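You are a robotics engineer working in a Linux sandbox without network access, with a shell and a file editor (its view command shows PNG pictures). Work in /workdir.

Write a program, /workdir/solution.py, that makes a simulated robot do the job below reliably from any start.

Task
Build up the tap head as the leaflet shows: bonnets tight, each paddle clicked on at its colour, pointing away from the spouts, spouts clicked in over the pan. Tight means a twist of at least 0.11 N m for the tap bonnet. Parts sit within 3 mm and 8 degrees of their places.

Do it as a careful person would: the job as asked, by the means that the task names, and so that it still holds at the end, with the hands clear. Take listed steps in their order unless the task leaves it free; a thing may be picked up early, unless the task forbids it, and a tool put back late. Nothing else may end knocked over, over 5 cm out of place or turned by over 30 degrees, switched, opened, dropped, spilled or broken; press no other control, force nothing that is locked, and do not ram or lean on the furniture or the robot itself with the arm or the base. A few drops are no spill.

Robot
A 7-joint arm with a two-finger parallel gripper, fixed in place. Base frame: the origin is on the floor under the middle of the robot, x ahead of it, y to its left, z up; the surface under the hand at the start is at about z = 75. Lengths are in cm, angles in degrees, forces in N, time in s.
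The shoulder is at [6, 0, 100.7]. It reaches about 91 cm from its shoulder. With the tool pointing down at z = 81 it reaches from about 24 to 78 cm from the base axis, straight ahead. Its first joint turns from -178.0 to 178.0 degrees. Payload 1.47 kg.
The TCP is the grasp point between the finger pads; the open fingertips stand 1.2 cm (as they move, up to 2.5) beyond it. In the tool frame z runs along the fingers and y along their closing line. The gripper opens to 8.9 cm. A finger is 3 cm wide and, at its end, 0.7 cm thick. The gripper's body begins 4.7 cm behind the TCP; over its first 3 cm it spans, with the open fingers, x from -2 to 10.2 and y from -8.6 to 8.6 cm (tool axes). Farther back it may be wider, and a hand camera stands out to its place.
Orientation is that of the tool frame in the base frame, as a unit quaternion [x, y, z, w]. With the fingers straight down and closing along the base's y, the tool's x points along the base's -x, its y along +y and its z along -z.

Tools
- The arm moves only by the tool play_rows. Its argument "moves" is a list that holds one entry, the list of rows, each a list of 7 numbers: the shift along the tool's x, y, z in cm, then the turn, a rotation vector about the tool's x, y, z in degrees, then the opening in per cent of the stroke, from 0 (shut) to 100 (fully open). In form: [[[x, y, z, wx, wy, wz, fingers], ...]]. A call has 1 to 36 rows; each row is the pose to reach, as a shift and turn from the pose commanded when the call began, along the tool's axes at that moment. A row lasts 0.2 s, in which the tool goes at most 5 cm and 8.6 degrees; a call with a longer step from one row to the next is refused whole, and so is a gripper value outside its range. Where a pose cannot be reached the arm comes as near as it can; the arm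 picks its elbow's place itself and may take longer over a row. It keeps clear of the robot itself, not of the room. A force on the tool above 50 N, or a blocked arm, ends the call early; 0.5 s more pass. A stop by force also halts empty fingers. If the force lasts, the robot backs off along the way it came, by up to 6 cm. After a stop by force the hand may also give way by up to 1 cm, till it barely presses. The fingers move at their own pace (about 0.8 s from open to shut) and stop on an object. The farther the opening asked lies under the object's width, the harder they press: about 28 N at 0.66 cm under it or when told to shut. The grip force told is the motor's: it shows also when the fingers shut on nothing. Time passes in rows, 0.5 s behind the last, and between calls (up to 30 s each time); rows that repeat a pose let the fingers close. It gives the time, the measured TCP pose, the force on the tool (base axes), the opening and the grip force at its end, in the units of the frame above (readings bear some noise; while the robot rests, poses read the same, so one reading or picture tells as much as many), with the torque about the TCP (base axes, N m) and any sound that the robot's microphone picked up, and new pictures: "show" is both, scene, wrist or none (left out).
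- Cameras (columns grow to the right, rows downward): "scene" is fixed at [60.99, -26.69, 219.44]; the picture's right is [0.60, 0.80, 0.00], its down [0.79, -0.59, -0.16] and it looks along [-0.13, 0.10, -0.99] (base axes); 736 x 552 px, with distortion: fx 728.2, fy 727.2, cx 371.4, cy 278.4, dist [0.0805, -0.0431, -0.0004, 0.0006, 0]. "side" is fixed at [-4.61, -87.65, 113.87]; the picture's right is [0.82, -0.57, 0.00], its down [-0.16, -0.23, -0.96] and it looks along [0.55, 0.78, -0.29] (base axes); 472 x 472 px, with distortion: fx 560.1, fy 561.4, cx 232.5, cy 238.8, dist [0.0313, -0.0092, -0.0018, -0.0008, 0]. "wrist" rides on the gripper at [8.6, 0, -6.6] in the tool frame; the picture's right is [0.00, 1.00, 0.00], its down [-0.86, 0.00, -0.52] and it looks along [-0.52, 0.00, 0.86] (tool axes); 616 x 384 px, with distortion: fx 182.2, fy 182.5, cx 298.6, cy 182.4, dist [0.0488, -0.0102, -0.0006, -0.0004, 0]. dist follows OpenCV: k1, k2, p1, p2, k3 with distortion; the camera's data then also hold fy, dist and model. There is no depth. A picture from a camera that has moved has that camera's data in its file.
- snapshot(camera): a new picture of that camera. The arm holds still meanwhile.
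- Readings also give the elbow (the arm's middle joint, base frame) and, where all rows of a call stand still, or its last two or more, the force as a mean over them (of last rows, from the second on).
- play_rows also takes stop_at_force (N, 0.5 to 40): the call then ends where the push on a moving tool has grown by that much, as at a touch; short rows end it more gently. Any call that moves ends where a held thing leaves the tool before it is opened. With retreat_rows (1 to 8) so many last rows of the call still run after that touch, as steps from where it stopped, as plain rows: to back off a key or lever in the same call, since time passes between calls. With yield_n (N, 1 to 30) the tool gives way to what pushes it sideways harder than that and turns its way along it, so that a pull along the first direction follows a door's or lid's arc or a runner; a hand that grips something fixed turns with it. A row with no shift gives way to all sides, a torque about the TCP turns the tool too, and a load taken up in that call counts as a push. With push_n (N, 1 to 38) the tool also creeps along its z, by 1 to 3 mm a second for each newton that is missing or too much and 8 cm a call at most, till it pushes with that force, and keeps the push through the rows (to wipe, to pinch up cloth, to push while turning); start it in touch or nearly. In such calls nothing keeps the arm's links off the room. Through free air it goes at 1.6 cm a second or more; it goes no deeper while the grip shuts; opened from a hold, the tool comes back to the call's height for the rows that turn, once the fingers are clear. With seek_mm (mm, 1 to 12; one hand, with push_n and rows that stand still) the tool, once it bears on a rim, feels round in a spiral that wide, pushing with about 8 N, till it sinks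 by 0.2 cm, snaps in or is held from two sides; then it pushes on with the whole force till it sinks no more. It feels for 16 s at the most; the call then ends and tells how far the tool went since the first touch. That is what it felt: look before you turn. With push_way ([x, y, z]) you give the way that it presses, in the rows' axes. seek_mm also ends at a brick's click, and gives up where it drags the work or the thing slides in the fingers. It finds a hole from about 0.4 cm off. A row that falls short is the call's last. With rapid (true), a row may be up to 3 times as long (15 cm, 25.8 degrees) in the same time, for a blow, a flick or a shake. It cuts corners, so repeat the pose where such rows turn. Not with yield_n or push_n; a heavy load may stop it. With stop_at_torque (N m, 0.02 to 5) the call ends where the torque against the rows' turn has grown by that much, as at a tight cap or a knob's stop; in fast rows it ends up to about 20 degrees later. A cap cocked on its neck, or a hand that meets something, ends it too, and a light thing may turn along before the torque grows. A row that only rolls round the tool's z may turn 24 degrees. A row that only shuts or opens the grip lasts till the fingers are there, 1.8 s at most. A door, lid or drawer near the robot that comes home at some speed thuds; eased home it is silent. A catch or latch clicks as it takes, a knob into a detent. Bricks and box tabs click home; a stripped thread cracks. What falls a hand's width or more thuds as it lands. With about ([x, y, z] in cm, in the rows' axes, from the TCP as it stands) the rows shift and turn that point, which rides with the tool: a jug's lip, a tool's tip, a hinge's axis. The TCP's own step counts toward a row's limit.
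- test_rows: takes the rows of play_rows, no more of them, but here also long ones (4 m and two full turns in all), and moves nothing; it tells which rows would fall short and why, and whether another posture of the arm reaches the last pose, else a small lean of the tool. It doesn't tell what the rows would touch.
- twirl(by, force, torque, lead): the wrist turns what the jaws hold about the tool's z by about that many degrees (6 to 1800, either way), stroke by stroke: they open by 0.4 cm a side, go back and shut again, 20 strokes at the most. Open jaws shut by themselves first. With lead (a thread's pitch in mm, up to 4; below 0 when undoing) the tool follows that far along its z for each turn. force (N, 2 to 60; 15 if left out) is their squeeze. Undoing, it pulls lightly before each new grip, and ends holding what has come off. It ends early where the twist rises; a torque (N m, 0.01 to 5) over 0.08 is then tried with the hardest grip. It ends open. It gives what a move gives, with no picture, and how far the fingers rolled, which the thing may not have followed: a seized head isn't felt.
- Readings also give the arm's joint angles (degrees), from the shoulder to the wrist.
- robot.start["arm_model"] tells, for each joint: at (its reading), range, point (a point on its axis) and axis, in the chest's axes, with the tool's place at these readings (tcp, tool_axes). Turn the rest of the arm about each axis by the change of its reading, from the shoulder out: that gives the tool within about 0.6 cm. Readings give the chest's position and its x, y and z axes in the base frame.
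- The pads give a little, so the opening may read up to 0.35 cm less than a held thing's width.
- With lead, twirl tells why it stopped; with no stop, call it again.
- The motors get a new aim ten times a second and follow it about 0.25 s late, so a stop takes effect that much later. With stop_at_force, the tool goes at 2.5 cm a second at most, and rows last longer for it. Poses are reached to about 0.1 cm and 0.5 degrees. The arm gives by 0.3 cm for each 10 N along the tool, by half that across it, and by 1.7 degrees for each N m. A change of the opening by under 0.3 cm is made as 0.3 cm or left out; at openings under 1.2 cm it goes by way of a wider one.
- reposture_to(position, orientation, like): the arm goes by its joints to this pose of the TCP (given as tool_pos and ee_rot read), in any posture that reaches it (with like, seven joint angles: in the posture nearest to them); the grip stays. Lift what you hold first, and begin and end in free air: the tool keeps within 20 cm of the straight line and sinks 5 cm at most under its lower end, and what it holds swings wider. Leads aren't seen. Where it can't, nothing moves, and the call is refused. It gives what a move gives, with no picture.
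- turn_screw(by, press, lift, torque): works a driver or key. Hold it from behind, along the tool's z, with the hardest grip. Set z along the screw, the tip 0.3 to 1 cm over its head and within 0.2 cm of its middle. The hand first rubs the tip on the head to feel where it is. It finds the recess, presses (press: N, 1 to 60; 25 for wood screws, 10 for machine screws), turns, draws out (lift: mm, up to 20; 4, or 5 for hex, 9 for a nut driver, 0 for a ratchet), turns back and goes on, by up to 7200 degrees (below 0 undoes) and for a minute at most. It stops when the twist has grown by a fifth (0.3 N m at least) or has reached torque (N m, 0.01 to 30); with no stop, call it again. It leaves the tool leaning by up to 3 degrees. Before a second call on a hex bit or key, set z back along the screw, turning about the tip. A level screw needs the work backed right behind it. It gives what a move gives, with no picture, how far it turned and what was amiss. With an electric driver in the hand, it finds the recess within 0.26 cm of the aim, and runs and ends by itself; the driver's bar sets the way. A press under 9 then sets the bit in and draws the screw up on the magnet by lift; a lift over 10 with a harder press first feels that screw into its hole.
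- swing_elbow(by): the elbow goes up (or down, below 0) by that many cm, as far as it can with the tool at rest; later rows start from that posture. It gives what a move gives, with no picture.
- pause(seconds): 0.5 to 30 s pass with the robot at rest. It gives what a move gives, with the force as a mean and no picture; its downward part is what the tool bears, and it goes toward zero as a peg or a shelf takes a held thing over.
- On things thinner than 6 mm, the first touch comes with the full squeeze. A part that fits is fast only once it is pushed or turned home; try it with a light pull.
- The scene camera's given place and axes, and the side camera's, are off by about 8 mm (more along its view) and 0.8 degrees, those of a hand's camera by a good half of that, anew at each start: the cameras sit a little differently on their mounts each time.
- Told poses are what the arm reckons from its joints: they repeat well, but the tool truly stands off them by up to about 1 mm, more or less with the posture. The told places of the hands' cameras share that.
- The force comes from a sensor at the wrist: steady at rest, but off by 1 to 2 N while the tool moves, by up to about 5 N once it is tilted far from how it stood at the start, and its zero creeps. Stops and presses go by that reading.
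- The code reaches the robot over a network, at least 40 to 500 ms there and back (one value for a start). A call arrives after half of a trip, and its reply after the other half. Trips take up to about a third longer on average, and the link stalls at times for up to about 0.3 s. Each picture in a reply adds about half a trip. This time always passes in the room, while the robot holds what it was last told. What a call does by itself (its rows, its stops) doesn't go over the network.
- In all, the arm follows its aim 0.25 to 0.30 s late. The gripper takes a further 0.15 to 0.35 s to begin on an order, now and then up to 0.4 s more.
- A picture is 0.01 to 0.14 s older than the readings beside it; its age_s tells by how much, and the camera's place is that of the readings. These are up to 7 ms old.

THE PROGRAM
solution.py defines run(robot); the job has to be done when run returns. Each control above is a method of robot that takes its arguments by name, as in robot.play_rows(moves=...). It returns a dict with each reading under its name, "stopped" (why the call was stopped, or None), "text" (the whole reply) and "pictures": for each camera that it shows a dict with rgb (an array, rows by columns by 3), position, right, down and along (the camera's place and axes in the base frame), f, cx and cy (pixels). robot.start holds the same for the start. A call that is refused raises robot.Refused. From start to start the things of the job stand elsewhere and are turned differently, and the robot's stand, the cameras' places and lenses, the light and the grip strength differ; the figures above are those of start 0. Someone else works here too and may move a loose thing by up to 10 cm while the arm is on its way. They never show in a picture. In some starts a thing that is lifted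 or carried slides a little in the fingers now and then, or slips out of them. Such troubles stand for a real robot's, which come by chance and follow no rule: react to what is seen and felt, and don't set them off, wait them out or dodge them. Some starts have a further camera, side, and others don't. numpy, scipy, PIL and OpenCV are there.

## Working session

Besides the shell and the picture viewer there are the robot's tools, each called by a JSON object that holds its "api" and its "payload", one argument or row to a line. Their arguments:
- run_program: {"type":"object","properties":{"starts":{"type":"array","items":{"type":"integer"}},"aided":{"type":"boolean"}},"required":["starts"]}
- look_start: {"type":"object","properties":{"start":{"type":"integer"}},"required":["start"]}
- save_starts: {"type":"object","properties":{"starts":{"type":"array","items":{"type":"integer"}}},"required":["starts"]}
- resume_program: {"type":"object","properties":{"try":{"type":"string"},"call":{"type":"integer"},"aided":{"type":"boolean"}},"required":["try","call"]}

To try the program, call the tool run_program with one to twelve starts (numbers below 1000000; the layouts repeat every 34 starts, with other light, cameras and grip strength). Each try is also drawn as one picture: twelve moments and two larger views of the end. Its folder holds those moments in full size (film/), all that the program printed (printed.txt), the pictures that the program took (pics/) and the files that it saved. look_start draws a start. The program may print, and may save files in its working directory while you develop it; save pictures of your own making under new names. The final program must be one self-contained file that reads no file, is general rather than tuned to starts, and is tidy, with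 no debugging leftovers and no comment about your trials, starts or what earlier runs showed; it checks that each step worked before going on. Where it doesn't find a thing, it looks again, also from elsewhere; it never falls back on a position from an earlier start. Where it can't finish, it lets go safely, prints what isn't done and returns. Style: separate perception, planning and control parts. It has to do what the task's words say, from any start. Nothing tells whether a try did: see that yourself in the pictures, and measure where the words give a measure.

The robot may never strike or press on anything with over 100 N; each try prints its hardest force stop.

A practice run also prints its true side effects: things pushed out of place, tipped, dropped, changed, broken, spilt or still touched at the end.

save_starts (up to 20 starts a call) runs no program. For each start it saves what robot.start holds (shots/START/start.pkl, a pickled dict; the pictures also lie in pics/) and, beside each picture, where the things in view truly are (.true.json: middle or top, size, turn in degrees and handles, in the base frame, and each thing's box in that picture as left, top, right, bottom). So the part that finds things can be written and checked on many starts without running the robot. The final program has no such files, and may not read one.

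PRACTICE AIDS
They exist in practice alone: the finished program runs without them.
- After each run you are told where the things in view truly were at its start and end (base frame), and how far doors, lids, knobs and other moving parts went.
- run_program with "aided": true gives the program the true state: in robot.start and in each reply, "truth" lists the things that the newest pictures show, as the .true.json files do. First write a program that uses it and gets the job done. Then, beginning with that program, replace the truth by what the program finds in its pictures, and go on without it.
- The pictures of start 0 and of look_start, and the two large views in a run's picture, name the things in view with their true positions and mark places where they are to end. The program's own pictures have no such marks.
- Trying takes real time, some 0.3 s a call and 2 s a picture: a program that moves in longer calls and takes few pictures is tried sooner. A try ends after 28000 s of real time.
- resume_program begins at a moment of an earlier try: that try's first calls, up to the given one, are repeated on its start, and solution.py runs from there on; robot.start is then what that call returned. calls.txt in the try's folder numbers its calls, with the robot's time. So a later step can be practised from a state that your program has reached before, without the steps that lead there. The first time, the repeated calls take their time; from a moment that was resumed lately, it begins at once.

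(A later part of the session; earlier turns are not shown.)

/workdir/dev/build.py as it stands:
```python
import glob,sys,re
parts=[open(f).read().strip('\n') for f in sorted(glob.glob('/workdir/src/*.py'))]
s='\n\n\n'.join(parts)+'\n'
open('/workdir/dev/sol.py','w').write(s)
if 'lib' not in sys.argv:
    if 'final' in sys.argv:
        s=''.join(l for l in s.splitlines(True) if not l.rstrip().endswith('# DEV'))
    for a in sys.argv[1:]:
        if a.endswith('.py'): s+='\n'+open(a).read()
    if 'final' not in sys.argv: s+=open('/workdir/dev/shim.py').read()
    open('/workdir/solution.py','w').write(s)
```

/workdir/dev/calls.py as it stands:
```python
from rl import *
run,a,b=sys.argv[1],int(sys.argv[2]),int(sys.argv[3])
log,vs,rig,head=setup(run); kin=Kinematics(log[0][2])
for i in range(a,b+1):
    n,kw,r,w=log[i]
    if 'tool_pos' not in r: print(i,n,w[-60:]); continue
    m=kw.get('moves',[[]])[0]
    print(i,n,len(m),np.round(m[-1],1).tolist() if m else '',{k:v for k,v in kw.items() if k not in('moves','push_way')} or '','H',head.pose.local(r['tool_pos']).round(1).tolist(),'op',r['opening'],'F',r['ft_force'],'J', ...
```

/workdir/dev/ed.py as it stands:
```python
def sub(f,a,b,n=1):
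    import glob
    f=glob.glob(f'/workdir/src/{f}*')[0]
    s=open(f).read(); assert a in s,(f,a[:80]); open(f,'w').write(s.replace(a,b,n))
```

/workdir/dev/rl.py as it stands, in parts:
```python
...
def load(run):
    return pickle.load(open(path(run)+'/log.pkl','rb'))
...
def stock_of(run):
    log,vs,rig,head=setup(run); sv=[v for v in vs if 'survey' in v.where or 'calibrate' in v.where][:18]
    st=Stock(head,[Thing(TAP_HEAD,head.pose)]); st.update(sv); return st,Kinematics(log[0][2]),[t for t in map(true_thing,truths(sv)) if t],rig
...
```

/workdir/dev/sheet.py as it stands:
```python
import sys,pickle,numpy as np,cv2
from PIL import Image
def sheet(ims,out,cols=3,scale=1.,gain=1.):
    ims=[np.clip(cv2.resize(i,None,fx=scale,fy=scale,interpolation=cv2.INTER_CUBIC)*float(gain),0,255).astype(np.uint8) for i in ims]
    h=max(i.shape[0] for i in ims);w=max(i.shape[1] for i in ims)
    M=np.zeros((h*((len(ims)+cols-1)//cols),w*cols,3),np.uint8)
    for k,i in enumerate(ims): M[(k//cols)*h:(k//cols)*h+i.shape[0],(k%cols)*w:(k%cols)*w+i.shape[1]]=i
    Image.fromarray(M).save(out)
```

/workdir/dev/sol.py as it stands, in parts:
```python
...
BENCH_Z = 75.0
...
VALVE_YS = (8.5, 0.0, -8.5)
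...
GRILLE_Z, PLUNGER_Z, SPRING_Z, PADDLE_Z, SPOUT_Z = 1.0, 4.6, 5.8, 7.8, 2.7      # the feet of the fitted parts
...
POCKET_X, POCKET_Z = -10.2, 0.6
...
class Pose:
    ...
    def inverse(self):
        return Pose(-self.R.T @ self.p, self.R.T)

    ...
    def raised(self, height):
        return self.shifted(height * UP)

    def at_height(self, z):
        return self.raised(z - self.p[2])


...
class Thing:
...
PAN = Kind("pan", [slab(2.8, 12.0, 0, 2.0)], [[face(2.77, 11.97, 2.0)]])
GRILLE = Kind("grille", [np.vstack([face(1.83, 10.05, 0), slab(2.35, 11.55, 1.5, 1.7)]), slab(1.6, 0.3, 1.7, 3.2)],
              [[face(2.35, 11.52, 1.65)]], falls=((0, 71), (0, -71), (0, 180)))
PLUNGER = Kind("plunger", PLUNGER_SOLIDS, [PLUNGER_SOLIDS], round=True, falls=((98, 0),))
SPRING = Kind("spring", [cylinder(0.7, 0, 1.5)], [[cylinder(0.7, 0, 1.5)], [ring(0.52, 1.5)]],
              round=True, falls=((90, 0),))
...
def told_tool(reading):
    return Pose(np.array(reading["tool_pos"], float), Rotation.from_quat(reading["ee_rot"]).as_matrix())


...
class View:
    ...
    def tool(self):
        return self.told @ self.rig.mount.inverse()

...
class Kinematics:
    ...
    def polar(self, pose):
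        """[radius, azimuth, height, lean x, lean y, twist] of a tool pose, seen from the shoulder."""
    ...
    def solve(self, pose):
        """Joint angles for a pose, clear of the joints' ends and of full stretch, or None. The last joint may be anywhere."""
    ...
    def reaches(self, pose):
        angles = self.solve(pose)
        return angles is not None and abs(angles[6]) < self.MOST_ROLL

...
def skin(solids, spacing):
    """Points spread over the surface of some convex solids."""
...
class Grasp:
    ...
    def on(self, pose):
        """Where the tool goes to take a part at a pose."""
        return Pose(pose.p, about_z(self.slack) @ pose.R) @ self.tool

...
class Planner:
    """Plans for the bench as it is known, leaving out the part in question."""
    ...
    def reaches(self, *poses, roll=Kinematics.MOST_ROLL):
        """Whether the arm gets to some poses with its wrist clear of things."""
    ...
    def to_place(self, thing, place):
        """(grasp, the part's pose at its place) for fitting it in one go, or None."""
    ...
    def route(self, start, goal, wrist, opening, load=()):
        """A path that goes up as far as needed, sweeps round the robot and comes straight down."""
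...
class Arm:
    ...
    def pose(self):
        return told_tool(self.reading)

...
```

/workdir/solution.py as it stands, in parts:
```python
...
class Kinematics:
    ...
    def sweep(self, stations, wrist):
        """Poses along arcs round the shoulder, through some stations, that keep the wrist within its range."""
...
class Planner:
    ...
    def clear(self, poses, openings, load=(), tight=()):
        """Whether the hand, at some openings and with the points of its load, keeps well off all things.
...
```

```bash
cd /workdir && sed -n 280,384p src/80_job.py; cat dev/why.py; python dev/calls.py 040_start230 198 212 | cut -c1-200
```

```text
        self.arm.set_grip(closed)

    def let_go(self, gap=0.8):
        """Opens the jaws a little and rises till the hand is clear; fingers that might hook the part draw back first."""
        hooked = self.part and hooks(self.part, self.grasp)
        self.arm.set_grip(self.arm.opening + gap)
        self.part = self.grasp = None
        if hooked:
            self.arm.move(self.arm.aim @ UNHOOK, 1.0)
        self.rise()

    def rise(self):
        planner, path = self.planner(), []
        for height in range(1, 17):
            pose = self.arm.aim.raised(height)
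            if height > 5 or self.arm.stretched:
                pose = self.kin.drawn_in(pose)
            path += line(path[-1] if path else self.arm.aim, pose)
            if height > 2 and planner.roomy(path[-1]) and planner.reaches(path[-1], roll=np.inf):
                break
        with suppress(Trouble if self.arm.tangled else ()):
            self.arm.follow(path, 2.1)

    def set_down(self, pose):
        """Puts the held part on the bench, or a spout in the rack. Gives it as it should then lie."""
        seat = self.carry(pose, 3.0)
        thing = replace(self.part, pose=pose, support=1.0)
        if thing.kind is SPOUT and thing.upright:
            self.insert(seat, 0.4, 0.95)
            thing.pose = pose @ SPOUT_LEAN
        else:
            self.arm.feel(seat.raised(-0.8), 0.15, 2.5)
            thing = thing.settled(BENCH_Z)
        self.stock.loose.append(thing)
        self.let_go()
        if thing.kind in (SPOUT, GRILLE) and not thing.upright:
            thing.witnesses = [self.look_at(thing)]
            near = [Pose.flat(*(thing.middle + [x, y, 0]), yaw) @ thing.pose.shifted(-thing.middle)
                    for x, y, yaw in product((-1.2, 0, 1.2), (-1.2, 0, 1.2), (-15, 0, 15))]
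            thing.pose = settle(thing.kind, near, thing.witnesses, 0.7, 9.0).pose
        return thing

    def move_aside(self, thing, view):
        plan = self.planner(thing).to_free_spot(thing)
        if not plan:
            self.stock.doubt(thing)
            self.stock.botched.clear()
            raise Trouble(f"the {thing.name} cannot be got at")
        self.take(thing, plan[0], view)
        return self.set_down(plan[1])

    def free_the_hand(self):
        """Sets down what the hand holds, if anything, and leaves it open and clear of all things."""
        if self.holding():
            self.rise()
            self.set_down(self.planner().free_goal(self.part, self.grasp) or self.part.pose)
            return
        if self.part:
            self.stock.missing.append(replace(self.part, pose=self.arm.pose @ self.grasp.tool.inverse()))
        self.let_go()


# =============================================================================
# Control: the job
# =============================================================================

class Job:
    TRIES = 14                                   # for each step

    def __init__(self, robot):
        self.arm = Arm(robot)
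        self.scout = Scout(self.arm)
        self.head = self.stock = self.hands = None
        self.clicked = []
        self.failures = 0                        # of the step in hand

    # ---- finding and fetching ----

    def begin(self):
        """Finds the tap head and all that lies round it. True if it has."""
        for _ in range(3):
            try:
                self.head = self.scout.locate_head()
                self.stock = Stock(self.head, [Thing(TAP_HEAD, self.head.pose)])
                self.hands = Handler(self.arm, self.stock)
                self.look_round()
                return True
            except Exception as trouble:
                print(f"While looking round: {trouble}")
                with suppress(Trouble):
                    self.arm.move(self.arm.kinematics.drawn_in(self.arm.aim.at_height(BENCH_Z + 32)))
        return False

    def look_round(self):
        self.stock.update(self.scout.survey())

    def choose(self, part):
        """The likeliest of the loose things that may serve as a part."""
        things = [thing for thing in self.stock.loose if thing.kind is part.kind and thing.colour == part.colour
                  and self.stock.beyond_tape(thing.pose) < 4 + 2 * self.failures]
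        if part.kind is SPRING and (self.failures or not things) and not any(thing.witnesses for thing in things):
            things = self.comb_for_springs(sorted(things, key=self.stock.promise, reverse=True))
        if not things:
            raise Trouble(f"no {part.name} is in sight")
        return max(things, key=self.stock.promise)
from rl import *
from collections import Counter
for a in sys.argv[1:]:
    run,n=a.split(':'); st,kin,f,wit,vs,d=traced_state(run,int(n))
    print(run,n,f.name,f.rest,st.head.pose.local(f.middle).round(1),'bottom',round(f.bottom,2),'up',f.pose.R[2].round(2),'r',np.linalg.norm((f.middle-kin.shoulder)[:2]).round())
    pl=Planner(kin,st,f); c=Counter()
    for g in grasps_of(f):
        pose=g.on(f.pose)
        if not kin.may_reach(pose): c['mayreach',g.hold.width]+=1; continue
        tips = pose.at(face(1.5, g.hold.width / 2, fingertip_reach(g.hold.width)))[:, 2].min()
        s=pl.strain(pose,g.opening,tips+.3)
        if not np.isfinite(s): c['strain',g.hold.width]+=1; continue
        if not pl.reaches(pose,hover_over(f,pose)): c['reach',g.hold.width]+=1; continue
        c['ok',g.hold.width]+=1
    print('  ',dict(c))
    for g in islice(pl.grasps(f),3): print('  ',g.hold.width,round(g.cost,1), pl.free_goal(f,g) is not None, 'tips',round(g.rest[2,2],1))
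198 play_rows 3 [8.8, 0.1, -1.1, 0.1, -0.3, 0.6, 33.8]  H [3.1, 33.9, 8.0] op 3.0 F [-0.3, -0.7, 0.1] J   fit>seat_spring>fetch>take>travel>follow>play>call
199 snapshot run>run>do_all>persist>fit>seat_spring>fetch>take>look
200 play_rows 16 [-0.1, -0.0, 4.8, -0.2, -0.0, -0.1, 33.8] {'stop_at_force': 4.0} H [3.0, 33.9, 3.3] op 3.0 F [-0.3, -0.5, 0.2] J   pring>fetch>take>close_in>feel><genexpr>>play>call
201 play_rows 3 [0.0, 0.0, 0.0, 0.0, 0.0, 0.0, 7.9]  H [3.0, 33.9, 3.3] op 1.45 F [-0.2, -0.4, 0.1] J   fit>seat_spring>fetch>take>grip>set_grip>play>call
202 play_rows 4 [0.0, 0.0, -2.0, 0.0, 0.0, 0.0, 7.9] {'stop_at_force': 9.0} H [3.0, 33.9, 5.2] op 1.45 F [0.2, -0.5, 0.2] J   it>seat_spring>fetch>take>feel><genexpr>>play>call
203 play_rows 2 [0.0, 0.0, -3.5, 0.0, 0.0, 0.0, 7.9]  H [3.0, 33.9, 8.8] op 1.45 F [-0.2, -0.8, -0.1] J   t>fit>seat_spring>fetch>take>move>follow>play>call
204 play_rows 5 [-2.0, -0.0, -6.0, 0.0, 0.0, 0.0, 7.9]  H [1.3, 32.9, 14.7] op 1.45 F [0.1, -1.0, -0.1] J   do_all>persist>free_the_hand>rise>follow>play>call
205 play_rows 7 [-17.1, -11.0, 8.5, 0.0, -0.0, -0.9, 7.9]  H [-19.1, 33.9, 6.3] op 1.45 F [-0.2, -0.7, 0.5] J   ee_the_hand>set_down>carry>travel>follow>play>call
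206 snapshot run>run>do_all>persist>free_the_hand>set_down>carry>look
207 play_rows 27 [0.1, 0.0, 3.9, 0.1, 0.2, -0.1, 7.9] {'stop_at_force': 2.5} H [-19.0, 34.0, 3.3] op 1.45 F [-0.3, -0.7, 0.7] J  stopped in row 23: the force on the tool changed by as much  st>free_th
208 play_rows 3 [0.0, 0.0, 0.0, 0.0, 0.0, 0.0, 25.4]  H [-19.0, 34.0, 3.3] op 2.29 F [-0.4, -0.7, 0.8] J   t>free_the_hand>set_down>let_go>set_grip>play>call
209 play_rows 3 [0.0, -0.0, -3.0, 0.0, 0.0, 0.0, 25.4]  H [-19.0, 34.0, 6.3] op 2.29 F [-0.3, -0.7, 0.3] J   ree_the_hand>set_down>let_go>rise>follow>play>call
210 play_rows 10 [14.8, 11.5, -11.0, -0.5, 24.9, 1.8, 100.0]  H [-0.4, 31.6, 17.4] op 8.88 F [-0.6, -0.3, 0.5] J   all>persist>look_round>survey>fly>follow>play>call
211 snapshot run>run>do_all>persist>look_round>survey>look
212 play_rows 6 [-9.1, 17.0, -4.2, -7.0, 0.0, 15.1, 100.0]  H [-0.9, 11.8, 17.3] op 8.88 F [-0.1, -0.3, 0.9] J   all>persist>look_round>survey>fly>follow>play>call
```

```bash
cd /workdir && cat dev/rl.py; cat src/50_kin.py; grep -n "no free way" runs/03[6-9]*/out.txt runs/040*/out.txt runs/037*/printed.txt 2>/dev/null | cut -c1-200; ls runs/040_start230
```

```text
"""helpers to load run logs"""
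import sys,pickle,glob; sys.path.insert(0,'/workdir/dev')
import numpy as np,cv2
import sol
from sol import *
from sheet import sheet
def path(run):
    return sorted(glob.glob(f'/workdir/runs/*{run}'))[-1]
def load(run):
    return pickle.load(open(path(run)+'/log.pkl','rb'))
def pic(r,c='wrist'):
    p=dict(r['pictures'][c]); p['rgb']=cv2.imdecode(p['rgb'],1); return p
def views(log,rig=None):
    s=log[0][2]
    rig=rig or Rig(told_tool(s).inverse()@told_camera(s['pictures']['wrist']))
    out=[];op=s['opening']
    for i,(n,kw,r,w) in enumerate(log):
        op=r.get('opening',op)
        if 'wrist' in r['pictures']:
            v=View(pic(r),op,rig); v.i=i; v.where=w; v.truth=r.get('truth'); out.append(v)
    return out,rig
SH=np.array([6,0,100.7])
def setup(run):
    log=load(run); vs,rig=views(log)
    f=path(run)+'/calib.pkl'
    import os
    if os.path.exists(f):
        rig.error,rig.wood,rig.white,rig.mount,hp,hc=[Pose(*x) if isinstance(x,list) else x for x in pickle.load(open(f,'rb'))]; head=Head(hp,hc)
    else:
        cal=[v for v in vs if 'calibrate' in v.where][-8:]
        ms=[]
        for v in cal:
            ms.append(told_tool(log[v.i-1][2]).inverse()@v.told)
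        rig.mount=Pose(np.mean([m.p for m in ms],0),Rotation.from_matrix([m.R for m in ms]).mean().as_matrix())
        head=find_head(cal[0],SH); m=calibrate(cal,head,rig); learn_colours(cal,head,rig)
        pickle.dump([[x.p,x.R] if isinstance(x,Pose) else x for x in (rig.error,rig.wood,rig.white,rig.mount,head.pose,head.colours)],open(f,'wb'))
    for v in vs: v.forget()
    return log,vs,rig,head
def truths(vs):
    T={}
    for v in vs:
        for t in v.truth or []: T[(t['name'],tuple(t['centre']))]=t
    return list(T.values())
SURV=['014_start1','014_start10']+[f'015_start{k}' for k in (36,39,45,48,50,55,58,59,62,66,34)]
def true_thing(t):
    n=t['name']; c=np.array(t['centre']); z=t['foot_top_z'][0]; y=t['yaw']; d=lambda a: about_z(a)[:,0]
    if t['tilt']>45:
        k={'tap spring':SPRING}.get(n)
        if k is None: return None
        return Thing(k,k.laid(1,Pose.flat(c[0],c[1],c[2]-.7,y+180)))
    if 'pan' in n: return Thing(PAN,Pose.flat(c[0],c[1],z,y+90))
    if 'grille' in n: return Thing(GRILLE,Pose.flat(c[0],c[1],z,y+90))
    if 'plunger' in n: return Thing(PLUNGER,Pose.flat(c[0],c[1],z))
    if 'spring' in n: return Thing(SPRING,Pose.flat(c[0],c[1],z))
    if 'bonnet' in n: return Thing(BONNET,Pose.flat(c[0],c[1],z))
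    if 'paddle' in n: c=c-1.85*d(y+90); return Thing(PADDLE,Pose.flat(c[0],c[1],z,y+90),n.split()[0])
    if 'spout' in n:
        c=c-2.85*d(y-90); R=about_z(y+90)@turn([0,-3,0]); return Thing(SPOUT,Pose(np.r_[c[:2],z+.4]+0.1*d(y+90),R))
def overlay(v,things,half=40,scale=4,gain=1.3,centre=None):
    c=v.project(np.vstack(things[0].solids).mean(0) if centre is None else centre).round().astype(int)
    M=np.array([[scale,0,-(c[0]-half)*scale+(scale-1)/2],[0,scale,-(c[1]-half)*scale+(scale-1)/2]],float)
    im=np.clip(cv2.warpAffine(v.rgb,M,(2*half*scale,2*half*scale),flags=cv2.INTER_CUBIC)*gain,0,255).astype(np.uint8)
    for t,col in zip(things,[(0,255,0),(255,0,255),(0,255,255)]*9):
        P=np.vstack([outline(v,[t.pose.at(s) for s in g])[0] for g in t.kind.looks])
        for p in v.project(P)@M[:,:2].T+M[:,2]: cv2.circle(im,tuple(np.round(p).astype(int).tolist()),0 if scale<4 else 1,col,-1)
    return im
def near_views(vs,p,dmax=38,steep=.6):
    out=[v for v in vs if np.linalg.norm(v.camera.p-p)<dmax and unit(v.camera.p-p)[2]>steep and (v.sample(v.map('open'),p+ring(1.2,0.5,6))>.99).all()]
    return sorted(out,key=lambda v:np.linalg.norm(v.camera.p-p))
def stock_of(run):
    log,vs,rig,head=setup(run); sv=[v for v in vs if 'survey' in v.where or 'calibrate' in v.where][:18]
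    st=Stock(head,[Thing(TAP_HEAD,head.pose)]); st.update(sv); return st,Kinematics(log[0][2]),[t for t in map(true_thing,truths(sv)) if t],rig
KINDS={k.name:k for k in (PAN,GRILLE,PLUNGER,SPRING,BONNET,PADDLE,SPOUT,RACK,PEG_PLATE,TAP_HEAD)}
def untuple(t): return t and t[0] in KINDS and Thing(KINDS[t[0]],Pose(t[1],t[2]),t[3],t[4]) or None
def traced_state(run,n):
    """stock as it was after the look round that followed trace n"""
    log,vs,rig,head=setup(run); d=pickle.load(open(path(run)+f'/trace_{n:04d}.pkl','rb'))
    things=[t for t in map(untuple,d['things']) if t]
    fixed=[t for t in things if t.kind is TAP_HEAD or (t.support==0 and np.abs(head.pose.local(t.pose.p)[:2]).max()<12)]
    wit=[v for v in vs if v.i in d['snaps']]
    found=find_dropped(untuple(d['part']),wit,[c.astype(np.float32)/255 for c in d['changes']],things)
    st=Stock(head,fixed)
    if found: found.witnesses=wit; st.loose.append(found)
    sv=[v for v in vs if v.i>n and 'survey' in v.where][:10]
    if len(sv)==10: st.update(sv)
    return st,Kinematics(log[0][2]),found,wit,vs,d
def bare_views(run, like):
    """views of a run without recorder; calibration from a recorded run of the same start"""
    import json,os
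    from PIL import Image
    log,vs,rig,head=setup(like); out=[]
    for f in sorted(glob.glob(path(run)+'/pics/*_wrist.json'),key=lambda f:int(os.path.basename(f).split('_')[0])):
        p=json.load(open(f)); p['rgb']=np.asarray(Image.open(f[:-4]+'png').convert('RGB'))
        v=View(p,FULL_OPENING,rig); v.i=int(os.path.basename(f).split('_')[0]); out.append(v)
    return out,rig,head,Kinematics(log[0][2])
# =============================================================================
# Planning: the arm's reach and its paths
# =============================================================================

class Kinematics:
    """The arm as robot.start describes it, taken with its elbow up."""
    MOST_ROLL = 168.0                            # of the last joint, at a pose where there is work to do

    def __init__(self, start):
        model = start["arm_model"]
        chest = Pose(np.array(start["chest position"], float), np.array(start["chest axes"], float).T)
        self.zero = np.array(model["at"], float)
        self.limits = np.array(model["range"], float)
        self.points = chest.at(model["point"])
        self.axes = np.array(model["axis"], float) @ chest.R.T
        self.tool = chest @ Pose(np.array(model["tcp"], float), np.array(model["tool_axes"], float).T)
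        self.shoulder = self.points[0]

    def forward(self, angles):
        """The tool's pose, and each joint's point and axis."""
        moved = Pose(np.zeros(3), np.eye(3))
        points, axes = [], []
        for point, axis, change in zip(self.points, self.axes, angles - self.zero):
            points.append(moved.at(point))
            axes.append(moved.R @ axis)
            rotation = turn(axis * change)
            moved = moved @ Pose(point - rotation @ point, rotation)
        return moved @ self.tool, np.array(points), np.array(axes)

    def polar(self, pose):
        """[radius, azimuth, height, lean x, lean y, twist] of a tool pose, seen from the shoulder."""
        offset = pose.p - self.shoulder
        azimuth = heading(offset)
        R = about_z(-azimuth) @ pose.R
        across = np.cross(-UP, R[:, 2])
        lean = np.degrees(np.arctan2(np.linalg.norm(across), -R[2, 2])) * across / (np.linalg.norm(across) + 1e-12)
        twist = heading((turn(-lean) @ R @ TOOL_DOWN)[:, 0]) % 360
        return np.array([np.hypot(*offset[:2]), azimuth, pose.p[2], lean[0], lean[1], twist])

    def from_polar(self, values):
        radius, azimuth, z, lean_x, lean_y, twist = values
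        swing = about_z(azimuth)
        return Pose(np.r_[(self.shoulder + radius * swing[:, 0])[:2], z],
                    swing @ turn([lean_x, lean_y, 0.0]) @ tool_axes(twist))

    def aloft(self, radius, azimuth):
        """A tool pose in the free air high over the bench."""
        return self.from_polar([radius, azimuth, BENCH_Z + 34, 0.0, 0.0, 180.0])

    def solve(self, pose):
        """Joint angles for a pose, clear of the joints' ends and of full stretch, or None. The last joint may be anywhere."""
        radius, azimuth, *_, twist = self.polar(pose)
        angles = np.array([azimuth, radius - 35.0, 0.0, 190.0 - 1.6 * radius, 0.0, 55.0, 180.0 - twist])
        freedom = np.array([1.0, 1.0, 0.2, 1.0, 1.0, 1.0, 1.0])
        margin = np.array([7.0, 7.0, 7.0, 1.0, 7.0, 7.0, -np.inf])
        for _ in range(25):
            tool, points, axes = self.forward(angles)
            error = np.r_[pose.p - tool.p, 20 * np.radians(turn_vector(pose.R @ tool.R.T))]
            if np.linalg.norm(error) < 0.1:
                inside = (angles > self.limits[:, 0] + margin) & (angles < self.limits[:, 1] - margin)
                return angles if inside.all() and angles[3] > 38 and abs(angles[4]) < 100 and angles[5] > 18 else None
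            jacobian = np.hstack([np.cross(axes, tool.p - points), 20 * axes]).T * freedom
            step = np.degrees(jacobian.T @ np.linalg.solve(jacobian @ jacobian.T + 0.5 * np.eye(6), error))
            angles = angles + freedom * step * min(1.0, 25 / np.abs(step).max())
        return None

    def may_reach(self, pose):
        """A quick first test: how far from the shoulder the wrist would have to be."""
        return np.linalg.norm(pose.at([0, 0, -24.7]) - self.shoulder) < 76.0

    def reaches(self, pose):
        angles = self.solve(pose)
        return angles is not None and abs(angles[6]) < self.MOST_ROLL

    def drawn_in(self, pose):
        """A pose brought toward the robot by as much as keeps the arm from full stretch."""
        inward = unit((self.shoulder - pose.p) * [1, 1, 0])
        poses = (pose.shifted(shift * inward) for shift in range(0, 20))
        return next((nearer for nearer in poses if self.solve(nearer) is not None), pose)

    def within(self, pose, inner, outer):
        """A pose brought to between two distances from the robot; there the tool needs no lean."""
        values = self.polar(pose)
        if not inner <= values[0] <= outer:
            values[0] = np.clip(values[0], inner, outer)
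            values[3:5] *= 0.5
        return self.from_polar(values)

    def sweep(self, stations, wrist):
        """Poses along arcs round the shoulder, through some stations, that keep the wrist within its range."""
        values = [self.polar(pose) for pose in stations]
        values[0][5] += 360 * round((180 - wrist - values[0][5]) / 360)
        for k in range(1, len(values) // 2):
            values[k][5] = values[0][5] + wrap(values[k][5] - values[0][5])
        poses = []
        for a, b in zip(values, values[1:]):
            b[1] = a[1] + wrap(b[1] - a[1])
            size = np.abs(b - a) @ [1 / 2, max(a[0], b[0]) / 110, 1 / 2, 1 / 3, 1 / 3, 1 / 3]
            count = int(size + 0.999)
            poses += [self.from_polar(a + (b - a) * k / count) for k in range(1, count + 1)]
        return poses or stations[-1:]


def line(start, goal, step=2.0):
    """Poses along a straight move."""
    shift, spin = goal.p - start.p, turn_vector(goal.R @ start.R.T)
    count = int(max(np.linalg.norm(shift) / step, np.linalg.norm(spin) / 3.0) + 0.999)
    return [Pose(start.p + shift * k / count, turn(spin * k / count) @ start.R) for k in range(1, count + 1)]


def cornered(*legs):
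    """One path of several legs; the pose between two legs is given twice, so that it is met."""
    return [pose for leg in legs for pose in leg + leg[-1:]][:-1]


runs/040_start230/out.txt:44:[203] While fitting the spring of the red valve: no free way for the arm
runs/037_start230/printed.txt:3:While fitting the spring of the red valve: no free way for the arm
runs/037_start236/printed.txt:1:While fitting the spring of the yellow valve: no free way for the arm
calib.pkl
calls.txt
film
film.png
log.pkl
out.txt
pics
printed.txt
solution.py
trace_0131.pkl
trace_0500.pkl
```

```bash
cd /workdir && cat src/70_arm.py; cat dev/recorder.py 2>/dev/null | head -80; ls dev
```

```text
# =============================================================================
# Control: the arm
# =============================================================================

class Arm:
    """Turns poses in the base frame into calls of the robot, and keeps track of what it was told."""

    def __init__(self, robot):
        self.robot = robot
        self.reading = robot.start
        self.kinematics = Kinematics(robot.start)
        self.aim = told_tool(robot.start)
        self.grip = FULL_OPENING
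        self.mounts = [self.aim.inverse() @ told_camera(robot.start["pictures"]["wrist"])]
        self.rig = Rig(self.mounts[0])
        self.sounds = []

    @property
    def pose(self):
        return told_tool(self.reading)

    @property
    def opening(self):
        return self.reading["opening"]

    @property
    def wrist(self):
        return self.reading["joint angles"][6]

    @property
    def stretched(self):
        return self.reading["joint angles"][3] < 30

    @property
    def tangled(self):
        """Whether the posture has wandered far from the one with the elbow on top."""
        first, second, third = self.reading["joint angles"][:3]
        return abs(third) > 70 or second < -70 or abs(wrap(first - self.kinematics.polar(self.pose)[1])) > 80

    @property
    def gripping(self):
        """Whether something keeps the jaws from closing as far as they were told."""
        return self.opening > self.grip + 0.15

    def call(self, control, **arguments):
        """Any control that gives readings. True if it ran to its end."""
        try:
            self.reading = getattr(self.robot, control)(**arguments)
        except self.robot.Refused as refusal:
            raise Trouble(f"{control} was refused: {refusal}") from None
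        self.aim = self.pose
        self.sounds += [text for text in self.reading["text"].splitlines() if text.startswith("heard")]
        return not self.reading["stopped"]

    def look(self):
        """A picture. Its told place is steadier than the readings, so the aim is taken from it."""
        view = View(self.robot.snapshot(camera="wrist")["pictures"]["wrist"], self.opening, self.rig)
        self.mounts.append(self.pose.inverse() @ view.told)
        self.rig.mount = Pose(np.median([mount.p for mount in self.mounts], 0),
                              Rotation.from_matrix([mount.R for mount in self.mounts]).mean().as_matrix())
        self.aim = view.tool
        return view

    def row(self, pose):
        relative = self.aim.inverse() @ pose
        return np.r_[relative.p, turn_vector(relative.R), np.clip(100 * self.grip / FULL_OPENING, 0, 100)]

    def play(self, poses, **options):
        """One call of play_rows. True if it ran to its end."""
        whole = self.call("play_rows", moves=[[self.row(pose).tolist() for pose in poses]], **options)
        if whole and not {"push_n", "yield_n"} & set(options):
            self.aim = poses[-1]
        return whole

    def follow(self, poses, speed=4.6):
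        """Runs through a path in free air in few calls; a pose given twice is a corner to be met."""
        path = list(poses)
        while path:
            if len(path) > 6:
                self.raise_elbow()
            rows, last = [], np.zeros(6)
            while path and len(rows) < 35 and np.linalg.norm(last[3:]) < 150:
                pose = path.pop(0)
                while path and path[0] is not pose and (not rows or rows[-1] is not pose):
                    step = self.row(path[0])[:6] - last
                    if np.linalg.norm(step[:3]) > speed or np.linalg.norm(step[3:]) > 8.0:
                        break
                    pose = path.pop(0)
                rows.append(pose)
                last = self.row(pose)[:6]
            if not self.play(rows + rows[-1:] * (not path)):
                raise Trouble("the arm was stopped: " + str(self.reading["stopped"]))
            off = self.aim.inverse() @ self.pose
            if np.linalg.norm(off.p) > 0.3 or np.linalg.norm(turn_vector(off.R)) > 0.8:
                self.aim = self.pose
                if np.linalg.norm(off.p) > 1.5 or np.linalg.norm(turn_vector(off.R)) > 5:
                    raise Trouble("the arm fell short of a pose")

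    def move(self, goal, speed=4.6):
        self.follow(line(self.aim, goal, min(speed, 2.0) / 1.01), speed)

    def fly(self, goal, height):
        """Up to a height that clears everything, round to the goal and down to it."""
        start, above = (self.kinematics.drawn_in(pose.at_height(max(height, pose.p[2]))) for pose in (self.aim, goal))
        self.follow(cornered(line(self.aim, start), self.kinematics.sweep([start, above], self.wrist), line(above, goal)))

    def feel(self, goal, step=0.15, force=3.0):
        """Creeps to a pose. True if it met something on the way."""
        poses = line(self.aim, goal, step)
        return not all(self.play(poses[k:k + 36], stop_at_force=force) for k in range(0, len(poses), 36))

    def spiral_in(self, goal, radius):
        """Closes in on a pose in level circles, unless something resists."""
        turns = [goal.shifted(about_z(45 * k)[:, 0] * radius * min(1.0, 2 - k / 8)) for k in range(16 if radius else 0)]
        if not self.play(turns + [goal] * 2, stop_at_force=7):
            self.feel(goal)

    def load(self):
        """How hard the tool is pulled down while it rests."""
        aim = self.aim
        self.call("pause", seconds=1.0)
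        self.aim = aim
        return -self.reading.get("mean force", self.reading["ft_force"])[2]

        self.grip = float(np.clip(opening, 0.0, FULL_OPENING))
        self.play([self.aim] * 3)

    def press(self, force, rows=4, **options):
        """Pushes straight down with a force."""
        self.play([self.aim] * rows, push_n=force, push_way=(self.aim.R.T @ -UP).tolist(), **options)

    def ease_off(self):
        """Takes a push back while giving way sideways, so that the arm has no spring left in it."""
        self.press(1, rows=10, yield_n=2)

    def roll(self, angle, step, **options):
        """Turns the tool round its own axis. Gives how far it got."""
        before, count = self.wrist, int(np.ceil(abs(angle) / step))
        rows = [[0, 0, 0, 0, 0, angle * k / count, self.row(self.aim)[6]] for k in range(1, count + 1)]
        start = self.pose
        self.call("play_rows", moves=[rows], **options)
        turned = heading((start.inverse() @ self.pose).R[:, 0])
        return turned + 360 * round((self.wrist - before - turned) / 360)

    def twirl(self, angle, lead, torque):
        """Screws what lies between the jaws, and leaves them open. Gives how far the fingers rolled."""
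        self.call("twirl", by=angle, force=20, torque=torque, lead=lead)
        self.grip = self.opening
        return self.reading.get("fingers rolled", angle)

    def raise_elbow(self):
        """Brings the elbow back on top once it has wandered, so that no joint nears its end."""
        if abs(self.reading["joint angles"][2]) > 40:
            aim = self.aim
            self.call("swing_elbow", by=25)
            self.aim = aim

    def reposture(self, goal):
        """Goes by the joints to a pose high in the air, in the posture that the plans count on."""
        angles = self.kinematics.solve(goal)
        self.call("reposture_to", position=goal.p.tolist(), orientation=Rotation.from_matrix(goal.R).as_quat().tolist(),
                  like=angles.tolist())

    def untangle(self):
        """Brings a tangled arm back into its usual posture.

        It goes to where the upper arm can stand upright, since there the shoulder unwinds with the tool nearly still,
        and from there by its joints to a pose nearby for which the upper arm has to lean.
        """
        for radius in (41.0, 55.0, 38.0, 41.0):
            if not self.tangled:
                return
            azimuth = self.kinematics.polar(self.pose)[1]
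            with suppress(Trouble):
                self.fly(self.kinematics.aloft(48.0, azimuth), BENCH_Z + 27)
            with suppress(Trouble):
                self.call("swing_elbow", by=25)
                if self.pose.p[2] > BENCH_Z + 24:
                    self.reposture(self.kinematics.aloft(radius, azimuth))


aid.py
ba0.py
base.py
build.py
calls.py
cam.py
carry.py
drop.py
dry.py
ed.py
exp.py
inhand.py
inject.py
lint.py
meas.py
ok.py
only.py
pairs.py
py
resume.py
resume.txt
rl.py
sheet.py
shim.py
show.py
slips.py
sol.py
spdata.py
springs.py
springviews.py
src_ctx10
src_ctx11
src_ctx12
src_ctx5
src_ctx7
src_ctx8
src_ctx9
stripes.py
stuck.py
surveys.py
t_a.py
t_b.py
traces.py
tumble.py
why.py
x0.npy
```

```bash
cd /workdir && python dev/build.py lib && cat > /tmp/t1.py <<'E'
from rl import *
run='040_start230'
st,kin,tr,rig=stock_of(run)
log=load(run)
head=st.head
spot=head.spot
st.loose=[t for t in st.loose if t.kind not in (PAN,GRILLE,PLUNGER)]
st.fixed+= [Thing(PAN, spot(POCKET_X, 0, POCKET_Z)), Thing(GRILLE, spot(POCKET_X, 0, GRILLE_Z))]+[Thing(PLUNGER, spot(0, y, PLUNGER_Z)) for y in VALVE_YS]
sp=min([t for t in st.loose if t.kind is SPRING],key=lambda t:np.linalg.norm(t.pose.p-[68.41,34.99,75]))
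print(sp.pose.p)
place=spot(0,VALVE_YS[0],SPRING_Z).raised(.65)
pl=Planner(kin,st,sp); g,goal=pl.to_place(sp,place)
st.loose.remove(sp)
pl=Planner(kin,st)
start=told_tool(log[203][2]); print(kin.polar(start).round(), kin.polar(g.on(sp.pose)).round())
end=(goal@g.tool).raised(4); print(kin.polar(end).round(), log[203][2]['joint angles'])
ld=[skin(replace(sp,pose=g.tool.inverse()).solids,1.5)]
print('start reach',kin.solve(start), pl.reaches(start,roll=np.inf), 'end',pl.reaches(end), kin.solve(end))
try: print(len(pl.route(start,end,log[203][2]['joint angles'][6],1.45,ld)))
except Trouble as e: print(e)
for h in (0,10,13,17,22):
    print(h, pl.reaches(start.at_height(max(start.p[2],BENCH_Z+h)),roll=np.inf), pl.reaches(end.at_height(max(end.p[2],BENCH_Z+h)),roll=np.inf))
E
dev/py /tmp/t1.py
```

```text
[68.33268184 34.92358857 75.        ]
[ 72.  29.  84.   0.  -0. 181.] [ 71.  29.  78.   0.  -0. 181.]
[ 60.   9.  89.   0.  -0. 186.] [26.6, 65.2, 7.7, 37.4, -7.0, 77.5, 1.5]
start reach [ 2.91613216e+01  6.46134271e+01  5.77852888e-03  3.82790243e+01
  2.24330913e-01  7.70109527e+01 -7.62911802e-01] True end True [ 9.04394949e+00  2.96396532e+01 -1.13715857e-03  9.01275846e+01
  2.80587251e-03  6.02273428e+01 -6.17625057e+00]
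27
0 True True
10 False True
13 False True
17 False True
22 False True
```

```bash
cd /workdir && cp -r src dev/src_ctx13 && cat > /tmp/e.py <<'E'
from ed import sub
sub('55','''                if self.clear(sweep[::-1], [opening], load, tight) and self.reaches(first, *sweep[::-4], roll=np.inf):
''','''                ahead = sweep[::-4] + [first] * (first is not start)
                if self.clear(sweep[::-1], [opening], load, tight) and self.reaches(*ahead, roll=np.inf):
''')
E
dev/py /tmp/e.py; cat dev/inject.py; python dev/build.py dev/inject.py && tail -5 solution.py
```

```text
# ---- dev: deliberate drops, to test the recovery ----
_ODDS = dict(pan=.3, grille=.3, plunger=.3, spring=.2, bonnet=.2, paddle=.3, spout=.1)
_rng = None; _count = {}
_carry = Handler.carry
def _dropping(self, pose, height):
    global _rng
    _rng = _rng or np.random.default_rng(int(1e4 * abs(self.stock.head.pose.p[0] * 977)) % 99991)
    name = self.part.kind.name; fitting = pose.p[2] > 75.4
    if fitting and not self.arm.job.failures and _rng.random() < _ODDS[name]:
        load = [skin(replace(self.part, pose=self.grasp.tool.inverse()).solids, 1.5)]
        path = self.planner().route(self.arm.aim, (pose @ self.grasp.tool).raised(height), self.arm.wrist, self.arm.opening, load)
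        far = np.cumsum([0] + [np.linalg.norm(a.p - b.p) + 0.3 for a, b in zip(path, path[1:])])
        k = int(np.searchsorted(far, max(0, 1.4 * _rng.random() - .4) * far[-1]))
        if k: self.arm.follow(path[:k])
        self.arm.grip = self.arm.opening + 1.2; self.arm.follow(path[k:k + 5] + [path[min(k + 4, len(path) - 1)]] * 2); self.arm.set_grip(self.arm.grip); self.arm.set_grip(self.arm.grip)
        self.holding = lambda: (self.__dict__.pop('holding'), False)[1]
        raise Trouble(f'INJECTED drop at {self.stock.head.pose.local(self.arm.pose.p).round()}')
    return _carry(self, pose, height)
Handler.carry = _dropping
_init = Job.__init__
def _init2(self, robot): _init(self, robot); self.arm.job = self
Job.__init__ = _init2
Job.TRIES = 6
    _pickle.dump(dict(part=th(part), snaps=snaps, changes=[(255 * c).astype(np.uint8) for c in changes], found=th(found), olds=olds,
                      things=[th(t) for t in hands.stock.things], rig=[rig.error.p, rig.error.R, rig.mount.p, rig.mount.R, rig.wood, rig.white]), open(f'trace_{n:04d}.pkl', 'wb'))
    T = [t for i in snaps for t in rec.log[i][2].get('truth') or [] if part.kind.name in t['name'] and part.colour in t['name']]
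    t = min(T, key=lambda t: np.linalg.norm(t['centre'] - (found or part).middle), default=None)
    print('  traced', part.name, part.middle.round(), '->', found and (found.middle.round(1), round(float(np.degrees(np.arccos(np.clip(found.pose.R[2, 2], -1, 1))))), round(found.support, 2)), 'true', t and (t['centre'], t['tilt']))
```

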